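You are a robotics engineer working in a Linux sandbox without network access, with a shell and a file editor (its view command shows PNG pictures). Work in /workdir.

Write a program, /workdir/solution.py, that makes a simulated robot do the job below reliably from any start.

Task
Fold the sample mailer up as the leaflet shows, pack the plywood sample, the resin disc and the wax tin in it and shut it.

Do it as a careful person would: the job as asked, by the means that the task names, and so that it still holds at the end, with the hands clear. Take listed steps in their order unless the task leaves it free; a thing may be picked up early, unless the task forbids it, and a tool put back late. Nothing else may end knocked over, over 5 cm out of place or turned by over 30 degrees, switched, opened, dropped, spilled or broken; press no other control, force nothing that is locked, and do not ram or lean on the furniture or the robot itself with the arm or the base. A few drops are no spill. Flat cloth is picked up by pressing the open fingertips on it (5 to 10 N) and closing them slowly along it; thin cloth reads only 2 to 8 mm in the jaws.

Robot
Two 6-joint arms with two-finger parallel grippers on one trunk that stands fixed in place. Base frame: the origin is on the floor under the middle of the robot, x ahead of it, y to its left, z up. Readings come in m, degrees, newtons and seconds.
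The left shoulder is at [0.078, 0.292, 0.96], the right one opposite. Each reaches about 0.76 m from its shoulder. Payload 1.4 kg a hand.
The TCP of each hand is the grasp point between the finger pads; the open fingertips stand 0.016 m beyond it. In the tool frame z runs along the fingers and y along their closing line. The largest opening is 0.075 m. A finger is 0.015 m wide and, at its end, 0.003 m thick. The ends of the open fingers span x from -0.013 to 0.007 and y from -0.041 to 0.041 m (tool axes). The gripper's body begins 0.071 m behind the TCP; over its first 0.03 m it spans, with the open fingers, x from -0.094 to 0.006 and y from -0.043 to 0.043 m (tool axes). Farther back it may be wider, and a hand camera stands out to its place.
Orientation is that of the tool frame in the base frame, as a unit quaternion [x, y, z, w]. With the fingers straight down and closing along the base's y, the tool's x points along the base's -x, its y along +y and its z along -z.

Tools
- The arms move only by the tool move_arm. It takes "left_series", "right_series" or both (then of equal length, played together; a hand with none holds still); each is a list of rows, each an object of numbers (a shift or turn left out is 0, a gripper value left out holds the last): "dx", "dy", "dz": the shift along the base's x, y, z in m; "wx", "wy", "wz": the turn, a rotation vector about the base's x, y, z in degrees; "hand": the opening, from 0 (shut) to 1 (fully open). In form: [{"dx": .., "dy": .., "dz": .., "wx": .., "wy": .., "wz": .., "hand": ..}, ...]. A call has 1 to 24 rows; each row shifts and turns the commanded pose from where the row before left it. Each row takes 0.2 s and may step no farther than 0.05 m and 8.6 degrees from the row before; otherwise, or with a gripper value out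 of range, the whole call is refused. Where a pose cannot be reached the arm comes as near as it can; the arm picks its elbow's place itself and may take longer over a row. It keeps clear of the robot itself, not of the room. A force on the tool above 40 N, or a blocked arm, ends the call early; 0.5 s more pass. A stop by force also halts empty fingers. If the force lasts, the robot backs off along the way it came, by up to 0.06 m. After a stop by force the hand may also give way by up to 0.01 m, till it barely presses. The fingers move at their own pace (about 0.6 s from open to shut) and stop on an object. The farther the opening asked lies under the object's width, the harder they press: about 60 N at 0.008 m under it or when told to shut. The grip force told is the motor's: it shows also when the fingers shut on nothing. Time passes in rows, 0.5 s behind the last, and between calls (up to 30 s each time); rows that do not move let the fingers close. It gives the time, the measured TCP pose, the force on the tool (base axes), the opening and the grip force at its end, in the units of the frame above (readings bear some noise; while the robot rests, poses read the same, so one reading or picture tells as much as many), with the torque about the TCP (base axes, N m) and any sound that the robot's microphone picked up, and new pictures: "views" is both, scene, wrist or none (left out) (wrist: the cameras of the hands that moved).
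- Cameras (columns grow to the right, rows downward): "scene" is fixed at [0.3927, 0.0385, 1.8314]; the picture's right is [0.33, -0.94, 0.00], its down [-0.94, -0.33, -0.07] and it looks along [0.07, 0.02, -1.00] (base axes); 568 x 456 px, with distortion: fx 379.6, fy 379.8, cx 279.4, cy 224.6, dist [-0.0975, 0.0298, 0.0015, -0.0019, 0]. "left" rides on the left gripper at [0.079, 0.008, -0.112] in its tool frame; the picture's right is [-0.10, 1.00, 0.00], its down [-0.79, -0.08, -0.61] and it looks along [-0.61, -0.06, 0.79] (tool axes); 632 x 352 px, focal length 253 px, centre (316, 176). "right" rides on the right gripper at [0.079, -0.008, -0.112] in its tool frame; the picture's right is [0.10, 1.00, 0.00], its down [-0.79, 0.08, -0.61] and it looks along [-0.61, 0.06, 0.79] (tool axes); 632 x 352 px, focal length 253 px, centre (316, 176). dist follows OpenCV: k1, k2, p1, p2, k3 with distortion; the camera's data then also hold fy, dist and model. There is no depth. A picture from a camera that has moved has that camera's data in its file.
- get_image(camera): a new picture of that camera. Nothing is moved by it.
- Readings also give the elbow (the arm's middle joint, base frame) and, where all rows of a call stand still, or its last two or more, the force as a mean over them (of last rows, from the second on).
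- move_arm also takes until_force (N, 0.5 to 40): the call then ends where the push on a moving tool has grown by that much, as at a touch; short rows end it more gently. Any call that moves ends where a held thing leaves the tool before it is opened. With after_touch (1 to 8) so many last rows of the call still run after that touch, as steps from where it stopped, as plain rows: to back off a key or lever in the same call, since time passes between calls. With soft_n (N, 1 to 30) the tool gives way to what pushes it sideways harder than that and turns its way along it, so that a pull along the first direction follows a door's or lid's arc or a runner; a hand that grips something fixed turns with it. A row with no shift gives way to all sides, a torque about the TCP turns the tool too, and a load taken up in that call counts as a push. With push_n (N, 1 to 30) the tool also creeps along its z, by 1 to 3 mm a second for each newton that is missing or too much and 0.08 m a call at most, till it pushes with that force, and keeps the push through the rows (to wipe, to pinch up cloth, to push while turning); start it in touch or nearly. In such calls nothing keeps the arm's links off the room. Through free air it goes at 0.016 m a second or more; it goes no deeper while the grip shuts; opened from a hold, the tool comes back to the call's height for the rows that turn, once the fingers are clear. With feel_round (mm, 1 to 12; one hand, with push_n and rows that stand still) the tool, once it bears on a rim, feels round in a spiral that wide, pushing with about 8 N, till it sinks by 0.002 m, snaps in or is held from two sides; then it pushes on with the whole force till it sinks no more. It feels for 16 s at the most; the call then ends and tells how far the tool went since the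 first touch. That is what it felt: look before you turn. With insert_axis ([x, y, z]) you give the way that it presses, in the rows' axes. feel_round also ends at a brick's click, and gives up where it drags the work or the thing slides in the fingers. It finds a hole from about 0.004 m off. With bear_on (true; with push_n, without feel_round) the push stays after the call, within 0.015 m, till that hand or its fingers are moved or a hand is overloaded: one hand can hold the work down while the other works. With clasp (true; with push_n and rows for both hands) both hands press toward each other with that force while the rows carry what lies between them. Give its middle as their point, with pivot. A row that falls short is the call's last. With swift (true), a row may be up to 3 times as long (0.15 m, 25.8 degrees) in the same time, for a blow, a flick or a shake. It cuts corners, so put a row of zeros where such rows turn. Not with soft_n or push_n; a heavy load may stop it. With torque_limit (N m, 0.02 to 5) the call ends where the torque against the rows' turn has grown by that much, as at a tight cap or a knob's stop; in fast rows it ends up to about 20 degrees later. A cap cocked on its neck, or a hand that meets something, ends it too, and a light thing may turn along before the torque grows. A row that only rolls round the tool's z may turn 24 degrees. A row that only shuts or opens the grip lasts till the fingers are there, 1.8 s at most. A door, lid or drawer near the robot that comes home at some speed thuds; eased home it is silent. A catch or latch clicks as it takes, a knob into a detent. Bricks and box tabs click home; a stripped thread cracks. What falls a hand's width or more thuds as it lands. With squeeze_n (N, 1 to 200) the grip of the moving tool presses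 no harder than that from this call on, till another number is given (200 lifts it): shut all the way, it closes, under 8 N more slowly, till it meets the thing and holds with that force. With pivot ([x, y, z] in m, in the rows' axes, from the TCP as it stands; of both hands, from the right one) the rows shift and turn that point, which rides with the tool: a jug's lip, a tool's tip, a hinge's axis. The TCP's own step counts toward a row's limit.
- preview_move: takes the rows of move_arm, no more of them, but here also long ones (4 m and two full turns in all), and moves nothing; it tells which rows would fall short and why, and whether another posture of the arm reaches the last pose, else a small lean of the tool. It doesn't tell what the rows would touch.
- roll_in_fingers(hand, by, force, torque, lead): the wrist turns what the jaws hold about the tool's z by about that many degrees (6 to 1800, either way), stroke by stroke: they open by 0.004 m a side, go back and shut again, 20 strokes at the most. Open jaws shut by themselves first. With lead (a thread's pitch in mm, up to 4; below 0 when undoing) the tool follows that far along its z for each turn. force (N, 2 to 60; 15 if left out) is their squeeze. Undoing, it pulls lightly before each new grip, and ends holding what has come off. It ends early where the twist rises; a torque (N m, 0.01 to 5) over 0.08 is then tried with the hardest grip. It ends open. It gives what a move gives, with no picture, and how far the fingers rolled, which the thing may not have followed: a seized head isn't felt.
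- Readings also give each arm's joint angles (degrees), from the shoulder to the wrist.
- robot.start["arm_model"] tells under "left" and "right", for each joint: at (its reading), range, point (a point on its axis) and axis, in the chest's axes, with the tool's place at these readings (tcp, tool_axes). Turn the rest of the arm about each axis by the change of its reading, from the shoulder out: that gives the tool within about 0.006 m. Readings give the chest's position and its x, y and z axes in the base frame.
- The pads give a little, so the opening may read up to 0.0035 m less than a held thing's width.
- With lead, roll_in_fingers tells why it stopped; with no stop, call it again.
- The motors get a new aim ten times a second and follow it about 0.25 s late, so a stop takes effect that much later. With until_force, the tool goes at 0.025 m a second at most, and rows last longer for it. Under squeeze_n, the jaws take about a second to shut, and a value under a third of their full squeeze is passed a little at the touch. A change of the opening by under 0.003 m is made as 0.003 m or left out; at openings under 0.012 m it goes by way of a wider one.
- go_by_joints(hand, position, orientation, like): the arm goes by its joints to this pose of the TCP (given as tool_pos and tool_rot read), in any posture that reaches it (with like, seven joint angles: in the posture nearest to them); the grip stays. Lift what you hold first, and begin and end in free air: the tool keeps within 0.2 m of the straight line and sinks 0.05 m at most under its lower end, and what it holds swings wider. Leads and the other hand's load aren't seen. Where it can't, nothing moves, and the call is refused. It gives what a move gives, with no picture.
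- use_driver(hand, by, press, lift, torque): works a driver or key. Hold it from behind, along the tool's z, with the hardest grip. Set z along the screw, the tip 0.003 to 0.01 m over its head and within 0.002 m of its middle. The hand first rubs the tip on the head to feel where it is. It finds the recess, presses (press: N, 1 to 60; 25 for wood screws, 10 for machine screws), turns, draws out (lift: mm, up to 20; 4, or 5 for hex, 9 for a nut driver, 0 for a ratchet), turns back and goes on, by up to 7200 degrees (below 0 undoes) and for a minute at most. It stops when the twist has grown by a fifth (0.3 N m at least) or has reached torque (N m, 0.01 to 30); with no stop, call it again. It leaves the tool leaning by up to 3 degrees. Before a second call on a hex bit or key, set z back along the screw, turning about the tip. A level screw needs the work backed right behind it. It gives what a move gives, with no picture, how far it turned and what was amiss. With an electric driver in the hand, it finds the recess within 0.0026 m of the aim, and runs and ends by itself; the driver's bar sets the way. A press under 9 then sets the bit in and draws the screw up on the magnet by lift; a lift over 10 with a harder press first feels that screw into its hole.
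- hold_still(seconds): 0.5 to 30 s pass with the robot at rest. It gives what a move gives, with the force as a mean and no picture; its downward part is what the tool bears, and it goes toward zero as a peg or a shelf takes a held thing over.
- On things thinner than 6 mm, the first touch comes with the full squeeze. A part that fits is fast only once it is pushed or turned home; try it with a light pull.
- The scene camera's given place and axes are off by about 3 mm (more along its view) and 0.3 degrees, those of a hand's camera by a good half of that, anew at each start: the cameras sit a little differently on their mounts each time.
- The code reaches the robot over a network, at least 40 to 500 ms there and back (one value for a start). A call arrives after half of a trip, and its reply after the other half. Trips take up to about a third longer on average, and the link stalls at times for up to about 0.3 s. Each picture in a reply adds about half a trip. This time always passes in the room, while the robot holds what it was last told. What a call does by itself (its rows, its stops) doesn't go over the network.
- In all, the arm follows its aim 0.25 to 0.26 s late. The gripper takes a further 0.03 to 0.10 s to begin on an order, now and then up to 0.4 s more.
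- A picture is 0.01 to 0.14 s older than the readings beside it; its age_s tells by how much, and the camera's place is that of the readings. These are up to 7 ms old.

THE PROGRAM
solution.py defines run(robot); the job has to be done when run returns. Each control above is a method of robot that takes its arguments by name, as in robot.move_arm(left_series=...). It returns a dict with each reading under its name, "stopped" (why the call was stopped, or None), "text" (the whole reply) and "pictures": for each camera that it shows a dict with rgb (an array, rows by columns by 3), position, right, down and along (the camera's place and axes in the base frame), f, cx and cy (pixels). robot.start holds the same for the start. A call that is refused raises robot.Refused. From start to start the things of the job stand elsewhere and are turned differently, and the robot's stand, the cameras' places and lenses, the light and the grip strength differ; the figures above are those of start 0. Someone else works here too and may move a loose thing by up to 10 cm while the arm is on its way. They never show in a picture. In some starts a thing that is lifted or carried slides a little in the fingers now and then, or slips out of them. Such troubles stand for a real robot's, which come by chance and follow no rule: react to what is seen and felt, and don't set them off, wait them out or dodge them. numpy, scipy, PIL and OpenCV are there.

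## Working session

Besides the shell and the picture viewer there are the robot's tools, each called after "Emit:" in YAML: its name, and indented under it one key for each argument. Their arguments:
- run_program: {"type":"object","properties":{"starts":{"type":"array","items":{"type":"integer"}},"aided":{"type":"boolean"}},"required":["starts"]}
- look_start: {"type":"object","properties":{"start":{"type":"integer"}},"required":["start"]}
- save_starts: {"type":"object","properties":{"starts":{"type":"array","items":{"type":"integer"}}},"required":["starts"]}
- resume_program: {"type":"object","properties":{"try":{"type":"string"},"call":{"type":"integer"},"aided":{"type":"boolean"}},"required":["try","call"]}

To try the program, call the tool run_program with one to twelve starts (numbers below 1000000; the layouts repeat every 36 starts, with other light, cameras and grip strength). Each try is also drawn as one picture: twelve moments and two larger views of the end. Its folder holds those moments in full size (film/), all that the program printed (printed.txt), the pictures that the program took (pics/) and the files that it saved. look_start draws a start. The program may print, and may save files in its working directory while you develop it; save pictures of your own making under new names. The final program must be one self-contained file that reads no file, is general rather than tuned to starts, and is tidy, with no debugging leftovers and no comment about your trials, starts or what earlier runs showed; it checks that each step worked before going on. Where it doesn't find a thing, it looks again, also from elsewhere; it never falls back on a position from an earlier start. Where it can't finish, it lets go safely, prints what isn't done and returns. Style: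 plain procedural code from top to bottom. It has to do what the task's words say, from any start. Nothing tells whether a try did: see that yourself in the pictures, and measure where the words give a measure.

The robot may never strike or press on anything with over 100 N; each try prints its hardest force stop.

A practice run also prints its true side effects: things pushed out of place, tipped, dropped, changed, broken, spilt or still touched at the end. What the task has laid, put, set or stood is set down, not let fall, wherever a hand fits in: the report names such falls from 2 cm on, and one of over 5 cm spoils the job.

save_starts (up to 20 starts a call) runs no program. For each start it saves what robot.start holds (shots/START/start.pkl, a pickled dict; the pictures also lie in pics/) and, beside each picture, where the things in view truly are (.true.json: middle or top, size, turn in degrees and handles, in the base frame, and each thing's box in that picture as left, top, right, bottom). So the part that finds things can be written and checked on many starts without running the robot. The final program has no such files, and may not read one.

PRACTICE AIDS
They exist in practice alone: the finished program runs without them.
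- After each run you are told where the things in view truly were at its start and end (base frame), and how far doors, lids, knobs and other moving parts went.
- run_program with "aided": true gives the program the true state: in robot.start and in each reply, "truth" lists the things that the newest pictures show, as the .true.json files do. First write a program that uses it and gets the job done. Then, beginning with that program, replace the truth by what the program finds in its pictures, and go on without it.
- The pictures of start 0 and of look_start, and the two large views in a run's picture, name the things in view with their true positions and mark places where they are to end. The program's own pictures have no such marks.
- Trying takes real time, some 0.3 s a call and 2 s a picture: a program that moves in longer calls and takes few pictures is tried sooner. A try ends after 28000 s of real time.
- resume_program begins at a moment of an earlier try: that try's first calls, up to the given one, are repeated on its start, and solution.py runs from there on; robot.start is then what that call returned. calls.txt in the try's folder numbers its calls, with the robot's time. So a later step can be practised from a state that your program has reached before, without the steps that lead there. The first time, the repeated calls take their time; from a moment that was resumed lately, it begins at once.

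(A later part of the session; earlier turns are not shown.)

```bash
cd /workdir && wc -l src/*.py && cat build.sh exp.py
```

```text
  160 src/a_model.py
  374 src/b_see.py
  189 src/c_move.py
  155 src/d_find.py
  328 src/e_arrange.py
  485 src/f_fold.py
  109 src/g_pack.py
  127 src/h_shut.py
   78 src/y_main.py
   91 src/z_debug.py
 2096 total
#!/bin/bash
# build.sh exp.py : development build
cd /workdir; cat src/[a-y]_*.py src/z_debug.py $1 > solution.py; python3 -m py_compile solution.py && date


def experiment(robot):
    _run(robot)
```

```bash
cd /workdir && cat src/a_model.py src/b_see.py
```

```text
import cv2
import numpy as np
from scipy.spatial.transform import Rotation

# Lengths are in mm and angles in degrees. The mailer's own frame has its origin on the table under the middle of
# the bottom panel, x along the box (left end negative), y towards the lid and z up.
TABLE = 740.0
CARD = 2.6
HANDS = ("left", "right")
SIDE = {"left": 1, "right": -1}
OTHER = {"left": "right", "right": "left"}
DOWN = np.diag([-1.0, 1.0, -1.0])
TIP = np.array([1.0, 0.0, 14.0])
FINGER_END = np.array([[x, y, z] for z, xs, ys in ((14, (-5, 7), (0, 2.3)), (-12, (-25.6, 7.7), (0, 6.4)))
                       for x in xs for y in ys])
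RANGE = np.array([[-148, 173], [-88, 118], [16, 175], [-88, 88], [2, 178], [-118, 118]], float)
S = {}


class Trouble(Exception):
    pass


def turn(vector):
    """Rotation matrix of a rotation vector."""
    angle = np.radians(np.sqrt(np.dot(vector, vector)))
    if angle < 1e-9:
        return np.eye(3)
    x, y, z = np.radians(vector) / angle
    k = np.array([[0, -z, y], [z, 0, -x], [-y, x, 0]])
    return np.eye(3) + np.sin(angle) * k + (1 - np.cos(angle)) * k @ k


def turn_between(a, b):
    return np.degrees(Rotation.from_matrix(b @ a.T).as_rotvec())


def wrap(angle):
    return (angle + 180) % 360 - 180


def sin(angle):
    return np.sin(np.radians(angle))


def cos(angle):
    return np.cos(np.radians(angle))


# ---------------------------------------------------------------- the arms

def forward(hand, q):
    """TCP position, tool axes, and a point and the axis of each joint."""
    s = SIDE[hand]
    points = np.array([[60, 0, 919], [80, 0, 960], [80, 0, 1224], [325, 0, 1284], [325, 0, 1210], [325, 0, 1175],
                       [281, 0, 1043.7]]) + [0, 300 * s, 0]
    axes = np.array([[0, 0, -s], [0, 1, 0], [0, 1, 0], [0, 1, 0], [s, 0, 0], [0, 0, s]], float)
    tool = DOWN
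    for j, angle in enumerate(q - np.array([0, 0, 90, 90, 90, 0])):
        r = turn(axes[j] * angle)
        points[j + 1:] = points[j] + (points[j + 1:] - points[j]) @ r.T
        axes[j + 1:] = axes[j + 1:] @ r.T
        tool = r @ tool
    return points[6], tool, points[:6], axes


def inverse(hand, position, tool):
    """Joint angles for a TCP pose; the elbow comes out under its range where the pose is too far away."""
    s = SIDE[hand]
    wrist = position - tool @ [44, 0, 166.3] - [60, 300 * s, 960]
    bearing = np.degrees(np.arctan2(wrist[1], wrist[0]))
    pitch, lean, roll = Rotation.from_matrix(turn([0, 0, -bearing]) @ tool @ DOWN).as_euler("YXZ", degrees=True)
    out, up = np.hypot(wrist[0], wrist[1]) + 74 * sin(pitch) - 20, wrist[2] + 74 * cos(pitch)
    bend = np.degrees(np.arccos(np.clip((out ** 2 + up ** 2 - 264 ** 2 - 252.24 ** 2) / (2 * 264 * 252.24), -1, 1)))
    shoulder = np.degrees(np.arctan2(out, up) - np.arctan2(252.24 * sin(bend), 264 + 252.24 * cos(bend)))
    elbow = bend + 13.76
    return np.array([-s * bearing, shoulder, elbow, 180 + pitch - shoulder - elbow, 90 + s * lean, s * roll])


def hand_hulls(opening):
    """Convex pieces of the gripper, in the tool frame."""
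    sections = [(14, -5, 2.3), (-12, -25.6, 6.4), (-60, -60, 24), (-71, -80, 24)]
    pieces = [np.array([[x, y, z] for x in (-94, 6) for y in (-45, 45) for z in (-71, -101)], float)]
    for s in (1, -1):
        for pair in (sections[:2], sections[1:]):
            pieces.append(np.array([[x, s * (opening / 2 + y), z] for z, back, thick in pair
                                    for x in (back, 6) for y in (0, thick)], float))
    return pieces


# ---------------------------------------------------------------- the mailer

def die_cut():
    """Each panel's parent, a point and the axis of its crease, and its outline when flat."""
    notch = [(-11 * cos(a), -104 + 11 * sin(a)) for a in range(0, 181, 30)]
    panels = {
        "bottom": (None, None, None, [(-98.2, -46.5), (98.2, -46.5), (98.2, 46.5), (-98.2, 46.5)]),
        "front": ("bottom", (0, -46.5), (-1, 0), [(-94.8, -104), *notch, (94.8, -104), (94.8, -46.5), (-94.8, -46.5)]),
        "back": ("bottom", (0, 46.5), (1, 0), [(-94.8, 46.5), (94.8, 46.5), (94.8, 104.5), (-94.8, 104.5)]),
        "lid": ("back", (0, 104.5), (1, 0), [(-87, 104.5), (87, 104.5), (87, 194.3), (-87, 194.3)]),
        "flap": ("lid", (0, 194.3), (1, 0), [(-81, 194.3), (81, 194.3), (81, 226), (78, 236), (71, 243), (61, 246),
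                                             (-61, 246), (-71, 243), (-78, 236), (-81, 226)])}
    ear = [(94.8, 50), (135.5, 50), (135.5, 87), (112, 102), (94.8, 102)]
    wing = [(87, 107), (100, 112), (113, 121), (126, 135), (135.5, 150), (135.5, 171), (87, 187)]
    for hand in HANDS:
        s = -SIDE[hand]
        for name, parent, crease, outline in [
                ("front ear", "front", 94.8, [(x, -y) for x, y in ear[::-1]]),
                ("back ear", "back", 94.8, ear),
                ("wing", "lid", 87, wing),
                ("outer", "bottom", 98.2, [(98.2, -47.5), (156.2, -47.5), (156.2, 47.5), (98.2, 47.5)]),
                ("top", hand + " outer", 156.2, [(156.2, -44), (163.1, -44), (163.1, 44), (156.2, 44)]),
                ("inner", hand + " top", 163.1, [(163.1, -43.5), (219, -41), (219, 41), (163.1, 43.5)])]:
            panels[hand + " " + name] = (parent, (s * crease, 0), (0, -s), [(s * x, y) for x, y in outline[::s]])
    return {name: (parent, point and np.array([*point, CARD / 2]), axis and np.array([*axis, 0.0]),
                   np.array([[x, y, CARD / 2] for x, y in outline]))
            for name, (parent, point, axis, outline) in panels.items()}


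PANELS = die_cut()
CREASES = list(PANELS)[1:]


def panel_frames(angles):
    """For each panel the turn and shift that take it from flat to folded, in the mailer's frame."""
    frames = {"bottom": (np.eye(3), np.zeros(3))}
    for name in CREASES:
        parent, point, axis, _ = PANELS[name]
        r, (above, shift) = turn(axis * angles.get(name, 0.0)), frames[parent]
        frames[name] = (above @ r, above @ (point - r @ point) + shift)
    return frames


def edge_samples():
    """Points along all panels' edges, the outward direction at each, and the panel's number."""
    points, normals, owners = [], [], []
    for k, (_, _, _, outline) in enumerate(PANELS.values()):
        for a, b in zip(outline, np.roll(outline, -1, 0)):
            length = np.linalg.norm(b - a)
            count = max(1, int(length / 4))
            for i in range(count):
                points.append(a + (b - a) * (i + 0.5) / count)
                normals.append(np.array([b[1] - a[1], a[0] - b[0], 0]) / length)
                owners.append(k)
    return np.array(points), np.array(normals), np.array(owners)


def carried_by(crease):
    """Which panels move when this crease is bent."""
    names = {crease}
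    for name in CREASES:
        if PANELS[name][0] in names:
            names.add(name)
    return np.array([name in names for name in PANELS])


EDGE, EDGE_NORMAL, EDGE_PANEL = edge_samples()
CARRIED = np.array([carried_by(name)[EDGE_PANEL] for name in CREASES])


# ---------------------------------------------------------------- seeing
# One state vector, with its covariance, holds the mailer's pose and creases, the offsets of each arm's joints, the
# errors of the cameras' mounts, and the play that is new in each picture. Every picture refines it.

POSE = slice(0, 3)
FOLDS = slice(3, 19)
OFFSETS = {"left": slice(19, 25), "right": slice(25, 31)}
MOUNT = {"left": slice(31, 37), "right": slice(37, 43), "scene": slice(43, 49)}
PLAY = slice(49, 55)


def start_state():
    spread = np.zeros(55)
    spread[POSE], spread[FOLDS], spread[PLAY] = (10, 10, 3), 0.3, (0.3, 0.3, 0.3, 0.6, 0.6, 0.6)
    spread[MOUNT["scene"]] = 0.3, 0.3, 0.3, 3, 3, 4
    for hand in HANDS:
        spread[OFFSETS[hand]] = 0.5, 0.5, 0.7, 2, 2, 2.5
        spread[MOUNT[hand]] = 0.2, 0.2, 0.2, 1.6, 1.6, 1.6
    S.update(x=np.zeros(55), cov=np.diag(spread ** 2), grey={}, sighted=set())


def folds():
    return dict(zip(CREASES, S["x"][FOLDS]))


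def reset(index, value, spread):
    S["x"][index] = value
    S["cov"][index, :] = S["cov"][:, index] = 0
    S["cov"][index, index] = spread ** 2


def expect(angles, spread):
    """Says where creases should stand now, and how sure that is."""
    for name, angle in angles.items():
        reset(FOLDS.start + CREASES.index(name), angle, spread)


def may_have_slid(distance, angle):
    S["cov"][POSE, POSE] += np.diag([distance, distance, angle]) ** 2


def mailer_frame():
    x, y, yaw = S["x"][POSE]
    return turn([0, 0, yaw]), np.array([x, y, TABLE])


def joints(hand):
    return np.delete(np.array(S["reply"][hand + "_joint angles"], float), 2)


def read_pose(hand):
    reply = S["reply"]
    return np.array(reply[hand + "_tool_pos"]) * 1000, Rotation.from_quat(reply[hand + "_tool_rot"]).as_matrix()


def true_arm(hand):
    """The arm as it truly stands: its reading, put right by the joints' offsets."""
    position, tool = read_pose(hand)
    plain, plain_tool, _, _ = forward(hand, joints(hand))
    true, true_tool, points, axes = forward(hand, joints(hand) + S["x"][OFFSETS[hand]])
    return position + true - plain, true_tool @ plain_tool.T @ tool, points, axes


def camera(name, picture):
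    """Where the camera truly is, and the twists (state index, axis, point) by which the state moves it."""
    axes = np.array([picture["right"], picture["down"], picture["along"]], float).T
    place, mount, twists = np.array(picture["position"]) * 1000, S["x"][MOUNT[name]], []
    if name in HANDS:
        position, tool = read_pose(name)
        true, true_tool, points, joint_axes = true_arm(name)
        play = S["x"][PLAY]
        r = turn(play[:3]) @ true_tool @ tool.T
        place, axes = true + play[3:] + r @ (place - position), r @ axes
        twists += [(OFFSETS[name].start + j, joint_axes[j], points[j]) for j in range(6)]
        twists += [(PLAY.start + j, np.eye(3)[j % 3], true if j < 3 else None) for j in range(6)]
    twists += [(MOUNT[name].start + j, axes[:, j % 3], place if j < 3 else None) for j in range(6)]
    return {"place": place + axes @ mount[3:], "axes": axes @ turn(mount[:3]), "twists": twists,
            "f": np.array([picture["f"], picture.get("fy", picture["f"])]),
            "centre": np.array([picture["cx"], picture["cy"]]), "dist": picture.get("dist"),
            "shape": picture["rgb"].shape[:2]}


def project(cam, points):
    local = (points - cam["place"]) @ cam["axes"]
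    flat = local[..., :2] / np.maximum(local[..., 2:], 5.0)
    if cam["dist"] is not None:
        k1, k2, p1, p2, k3 = cam["dist"]
        x, y = flat[..., 0], flat[..., 1]
        r2 = np.minimum(x * x + y * y, 1.6)
        gain = 1 + k1 * r2 + k2 * r2 ** 2 + k3 * r2 ** 3
        flat = np.stack([x * gain + 2 * p1 * x * y + p2 * (r2 + 2 * x * x),
                         y * gain + p1 * (r2 + 2 * y * y) + 2 * p2 * x * y], -1)
    return flat * cam["f"] + cam["centre"]


def sample(image, pixels):
    pixels = np.clip(pixels, -9000, 9000).astype(np.float32)
    return cv2.remap(image, pixels[..., 0], pixels[..., 1], cv2.INTER_LINEAR, borderValue=np.nan)


def paint(mask, cam, points, convex=True):
    """Fills the picture of a polygon, or of a convex body, as far as it lies before the camera."""
    depth = (points - cam["place"]) @ cam["axes"][:, 2] - 10
    kept = []
    for i in range(len(points)):
        if depth[i] >= 0:
            kept.append(points[i])
        for j in range(i) if convex else [(i + 1) % len(points)]:
            if depth[i] * depth[j] < 0:
                kept.append(points[i] + (points[j] - points[i]) * depth[i] / (depth[i] - depth[j]))
    if len(kept) > 2:
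        pixels = np.round(np.clip(project(cam, np.array(kept)), -20000, 20000) * 4).astype(np.int32)
        cv2.fillPoly(mask, [cv2.convexHull(pixels) if convex else pixels], 1, shift=2)


def robot_mask(name, cam):
    """The pixels that the robot's own arms may cover."""
    mask = np.zeros(cam["shape"], np.uint8)
    ball = np.array([[x, y, z] for x in (-1, 0, 1) for y in (-1, 0, 1) for z in (-1, 0, 1) if (x + y + z) % 2], float)
    ball /= np.linalg.norm(ball, axis=1)[:, None]
    for hand in HANDS:
        position, tool, points, axes = true_arm(hand)
        for piece in hand_hulls(S["reply"][hand + "_opening"] * 1000):
            paint(mask, cam, position + (piece + (hand != name) * 3 * np.sign(piece - piece.mean(0))) @ tool.T)
        if hand != name:
            rods = [(points[1], points[2], 55), (points[2], points[3], 55), (points[3], points[4], 70),
                    (points[4], position + tool @ [-44, 0, -110], 50),
                    (points[4], points[4] + 65 * SIDE[hand] * axes[4], 48),
                    (position + tool @ [0, 0, -125], position + tool @ [85, 0, -118], 22)]
            for a, b, radius in rods:
                paint(mask, cam, np.vstack([a + radius * ball, b + radius * ball]))
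    if name in HANDS:
        mask[255:, 170:470] = 1
    else:
        paint(mask, cam, np.array([[x, y, z] for x in (-130, 168) for y in (-400, 400) for z in (850, 920)], float))
    return cv2.dilate(mask, np.ones((9, 9) if name in HANDS else (3, 3))) > 0


def view_of(name, picture):
    """A picture's camera and its logarithmic colours, NaN behind the robot."""
    cam = camera(name, picture)
    logs = np.log(cv2.GaussianBlur(picture["rgb"].astype(np.float32), (0, 0), 0.7) + 2)
    logs[robot_mask(name, cam)] = np.nan
    return {"name": name, "cam": cam, "logs": logs}


def from_above(view, xs, ys, height=0.0):
    """The view's colours on a level grid: rows along x, columns along y."""
    points = np.stack([*np.meshgrid(xs, ys, indexing="ij"), np.full((len(xs), len(ys)), TABLE + height)], -1)
    logs = sample(view["logs"], project(view["cam"], points))
    logs[(points - view["cam"]["place"]) @ view["cam"]["axes"][:, 2] < 25] = np.nan
    return logs


def hues(view, logs):
    """How much redder than blue, and greener than red, these colours are than the table: the same in shade."""
    if view["name"] not in S["grey"]:
        table = from_above(view, np.arange(360, 550, 4), np.arange(-440, 440, 4)).reshape(-1, 3)
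        table = table[table.min(1) > 3.4] @ np.array([[1, -1], [0, 1], [-1, 0]])
        if len(table) < 300:
            return np.zeros((2, *logs.shape[:-1]), np.float32) * np.nan
        S["grey"][view["name"]] = np.median(table[abs(table[:, 0] - np.percentile(table[:, 0], 15)) < 0.13], 0)
    red, green = S["grey"][view["name"]].astype(np.float32)
    return logs[..., 0] - logs[..., 2] - red, logs[..., 1] - logs[..., 0] - green


def card_map(view, logs):
    """1 on card, 0 on the grey table, NaN behind the robot."""
    card = np.clip(hues(view, logs)[0] / 0.38, 0, 1)
    card[logs.max(-1) < 3] = 0
    return card


def silhouette(cam, angles):
    """The pixels that the mailer covers with its creases at these angles, and the panels' frames."""
    r, origin = mailer_frame()
    frames = [(r @ a, r @ b + origin) for a, b in panel_frames(angles).values()]
    mask = np.zeros(cam["shape"], np.uint8)
    for (a, b), (_, _, _, corners) in zip(frames, PANELS.values()):
        for face in (-CARD / 2, CARD / 2):
            paint(mask, cam, (corners + [0, 0, face]) @ a.T + b, convex=False)
    return mask, frames


def outline(cam):
    """The points of the mailer's outline in this view: places, pixels, outward directions, sample numbers."""
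    mask, frames = silhouette(cam, folds())
    turns, shifts = np.array([a for a, _ in frames])[EDGE_PANEL], np.array([b for _, b in frames])[EDGE_PANEL]
    points = np.einsum("nij,nj->ni", turns, EDGE) + shifts
    outward, face = np.einsum("nij,nj->ni", turns, EDGE_NORMAL), turns[:, :, 2]
    pixels = project(cam, points)
    along = project(cam, points + np.cross(face, outward)) - pixels
    stride = np.linalg.norm(along, axis=1) + 1e-9
    normals = np.c_[along[:, 1], -along[:, 0]] / stride[:, None]
    normals *= np.sign(((project(cam, points + outward) - pixels) * normals).sum(1))[:, None]
    points = points + face * CARD / 2 * np.sign(((project(cam, points + face) - pixels) * normals).sum(1))[:, None]
    pixels = project(cam, points)
    beyond = sample(mask.astype(np.float32), pixels[:, None] + normals[:, None] * np.array([2.5, 5])[:, None])
    seen = np.flatnonzero((beyond.max(1) < 0.3) & ((points - cam["place"]) @ cam["axes"][:, 2] > 25) & (stride > 0.1))
    return points[seen], pixels[seen], normals[seen], seen


def slopes(cam, points, pixels, normals, seen):
    """How far each outline point moves along its direction, in pixels, for each element of the state."""
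    gradient = np.stack([((project(cam, points + 0.1 * e) - pixels) * normals).sum(1) / 0.1 for e in np.eye(3)], 1)
    r, origin = mailer_frame()
    frames = panel_frames(folds())
    table = np.zeros((len(points), len(S["x"])))
    table[:, :2] = gradient[:, :2]
    table[:, 2] = np.radians(np.cross(points - origin, gradient)[:, 2])
    for k, name in enumerate(CREASES):
        (a, b), (_, point, axis, _) = frames[name], PANELS[name]
        lever = points - origin - r @ (a @ point + b)
        table[:, FOLDS.start + k] = np.radians(np.cross(lever, gradient) @ (r @ a @ axis)) * CARRIED[k, seen]
    for index, axis, point in cam["twists"]:
        table[:, index] = -(gradient @ axis if point is None else np.radians(np.cross(points - point, gradient) @ axis))
    return table


def find_edges(card, pixels, normals, reach):
    """The nearest step from card to no card along each direction, within reach: its distance and strength."""
    steps = np.arange(-reach.max() - 2, reach.max() + 2.1, 0.5)
    profile = sample(card, pixels[:, None] + steps[None, :, None] * normals[:, None])
    drop, steps = np.nan_to_num(profile[:, :-8] - profile[:, 8:]), steps[4:-4]
    best = (drop * (abs(steps) <= reach[:, None]) * (1 - 0.3 * abs(steps) / reach[:, None])).argmax(1)
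    strength = drop[np.arange(len(best)), best] * (abs(steps[best]) <= reach)
    weight = np.clip(drop - 0.6 * strength[:, None], 0, 1) * (abs(np.arange(len(steps)) - best[:, None]) < 7)
    return (weight * steps).sum(1) / (weight.sum(1) + 1e-9), strength


def refine(name, picture, card, prior, reaches):
    """Fits the state to the picture's edges. Returns the information matrix and the matched share and count."""
    inverse_cov = np.linalg.inv(S["cov"])
    information, share, count = inverse_cov, 0.0, 0
    for limit in reaches:
        cam = camera(name, picture)
        points, pixels, normals, seen = outline(cam)
        if len(seen) < 8:
            return inverse_cov, 0.0, 0
        table = slopes(cam, points, pixels, normals, seen)
        reach = np.clip(2.5 * np.sqrt(((table @ S["cov"]) * table).sum(1)) + 2, 3, limit)
        gap, strength = find_edges(card, pixels, normals, reach)
        found, step = strength > 0.35, np.zeros(len(prior))
        for _ in range(4):
            weight = found * 0.3 / (1 + ((gap - table @ step) / np.maximum(0.8, reach / 4)) ** 2)
            information = inverse_cov + table.T @ (table * weight[:, None])
            step = np.linalg.solve(information, table.T @ (weight * gap) + inverse_cov @ (prior - S["x"]))
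        S["x"] = S["x"] + step
        visible = np.isfinite(sample(card, pixels[:, None] + normals[:, None] * np.array([-3, 3])[:, None]).sum(1))
        count = int((found & (abs(gap - table @ step) < 1.8)).sum())
        share = count / max(1, visible.sum())
    return information, share, count


def rough_aim(name, picture, card):
    """A first guess at a wrist's offsets, from a search for the turn that puts card inside the outline."""
    cam = camera(name, picture)
    points, pixels, normals, seen = outline(cam)
    table = slopes(cam, points, pixels, normals, seen)[:, OFFSETS[name]][:, 3:]
    guesses = np.stack(np.meshgrid(*[np.arange(-7, 7.1, 1.0)] * 3), -1).reshape(-1, 3)
    moved = pixels + (guesses @ table.T)[..., None] * normals
    score = np.nansum(sample(card, moved - 6 * normals) - sample(card, moved + 6 * normals), 1)
    S["x"][OFFSETS[name]][3:] += guesses[np.argmax(score - 0.2 * (guesses ** 2).sum(1))]


def sight_fingers(hand, picture):
    """Finds how the camera sits on its mount, from where the open fingers show in its picture."""
    dark = -np.log(cv2.GaussianBlur(picture["rgb"].astype(np.float32).mean(2), (0, 0), 0.6) + 8)
    position, tool, _, _ = true_arm(hand)
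    shift = S["x"][MOUNT[hand]][3:]
    for reach in (10.0, 7.0, 4.0, 3.0, 2.0):
        cam, points, normals = camera(hand, picture), [], []
        for side in (1, -1):
            corners = position + (FINGER_END + [0, S["reply"][hand + "_opening"] * 500, 0]) * [1, side, 1] @ tool.T
            pixels = project(cam, corners)
            ring = cv2.convexHull(pixels.astype(np.float32), returnPoints=False)[:, 0]
            for i, j in zip(ring, np.roll(ring, -1)):
                run, length = pixels[j] - pixels[i], np.linalg.norm(pixels[j] - pixels[i])
                count = max(1, int(length / 3)) if min(i, j) < 4 else 0
                points += [corners[i] + (corners[j] - corners[i]) * (k + 0.5) / count for k in range(count)]
                normals += [np.array([run[1], -run[0]]) / length] * count
        points, normals = np.array(points), np.array(normals)
        pixels = project(cam, points)
        table = np.stack([((project(cam, points - axis) - pixels) * normals).sum(1) for axis in cam["axes"].T], 1)
        gap, strength = find_edges(dark, pixels, normals, np.full(len(points), reach))
        weight = (strength > 0.15) / (1 + (gap / (reach / 2)) ** 2)
        shift += np.linalg.solve(table.T @ (table * weight[:, None]) + 0.2 * np.eye(3),
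                                 table.T @ (weight * gap) - 0.2 * shift)
    for j in range(3):
        reset(MOUNT[hand].start + 3 + j, shift[j], 0.5 if weight.mean() > 0.5 else 1.6)


def use_picture(name, picture):
    """Refines the state from one picture; says which share of the outline in view lay where it should."""
    first = name in HANDS and name not in S["sighted"]
    for j, spread in enumerate((0.3, 0.3, 0.3, 0.6, 0.6, 0.6)):
        reset(PLAY.start + j, 0.0, spread)
    if first:
        sight_fingers(name, picture)
    view = view_of(name, picture)
    card, prior = card_map(view, view["logs"]), S["x"].copy()
    if first:
        rough_aim(name, picture, card)
    information, share, count = refine(name, picture, card, prior, (24, 18, 13, 9, 6, 4, 3, 3))
    if share < 0.5 or count < 20:
        S["x"] = prior
        return 0.0
    S["cov"] = np.linalg.inv(information)
    S["sighted"].add(name)
    return share


def best_guess(pictures, guesses):
    """The one of these sets of angles that covers far more card and less table than the present ones do, if any."""
    scores = np.zeros(len(guesses) + 1)
    for name, picture in pictures.items():
        view = view_of(name, picture)
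        cam = view["cam"]
        area = min(np.linalg.norm(cam["place"] - mailer_frame()[1]) / cam["f"][0], 1.5) ** 2
        evidence = area * np.nan_to_num(2 * card_map(view, view["logs"]) - 1)
        scores += [evidence[silhouette(cam, {**folds(), **guess})[0] > 0].sum() for guess in [{}, *guesses]]
    if scores.max() > scores[0] + 350:
        note('guess', guesses[scores[1:].argmax()], round(scores.max() - scores[0]))
        return guesses[scores[1:].argmax()]
    return None


def belief():
    return {"x": S["x"].copy(), "cov": S["cov"].copy()}


def use_pictures(pictures, guesses):
    """Refines the state from several pictures; says which share of the outline was matched in the first."""
    before = belief()
    shares = [use_picture(name, picture) for name, picture in pictures.items()]
    guess = guesses and best_guess(pictures, guesses)
    if guess:
        S.update(before)
        expect(guess, 6)
        shares = [use_picture(name, picture) for name, picture in pictures.items()]
    return shares[0]


def photo(name):
    reply = S["robot"].get_image(camera=name)
    S["clicks"] += reply["text"].count("click")
    return reply["pictures"][name]


def shoot(name):
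    return view_of(name, photo(name))


def look(*names, guesses=()):
    """Takes new pictures and refines the state from them; returns the share of outline matched in the first.

    guesses are the ways in which creases may stand if the last step went wrong. A mailer that is not where it
    was is sought all over the table."""
    pictures, before = {name: photo(name) for name in names}, belief()
    share = use_pictures(pictures, guesses)
    if names[0] != "scene" and share < 0.6:
        S.update(before)
        may_have_slid(6, 2)
        return look("scene", *names, guesses=guesses)
    if names[0] == "scene" and share < 0.8:
        near = belief()
        S.update(before)
        if find_mailer(view_of("scene", pictures["scene"])) > 0.3:
            anew = use_pictures(pictures, guesses)
            note('sought', S["x"][POSE], round(anew, 2), 'near', near["x"][POSE], round(share, 2))
            if anew > max(0.8, share + 0.1):
                return anew
        S.update(near)
    return share
```

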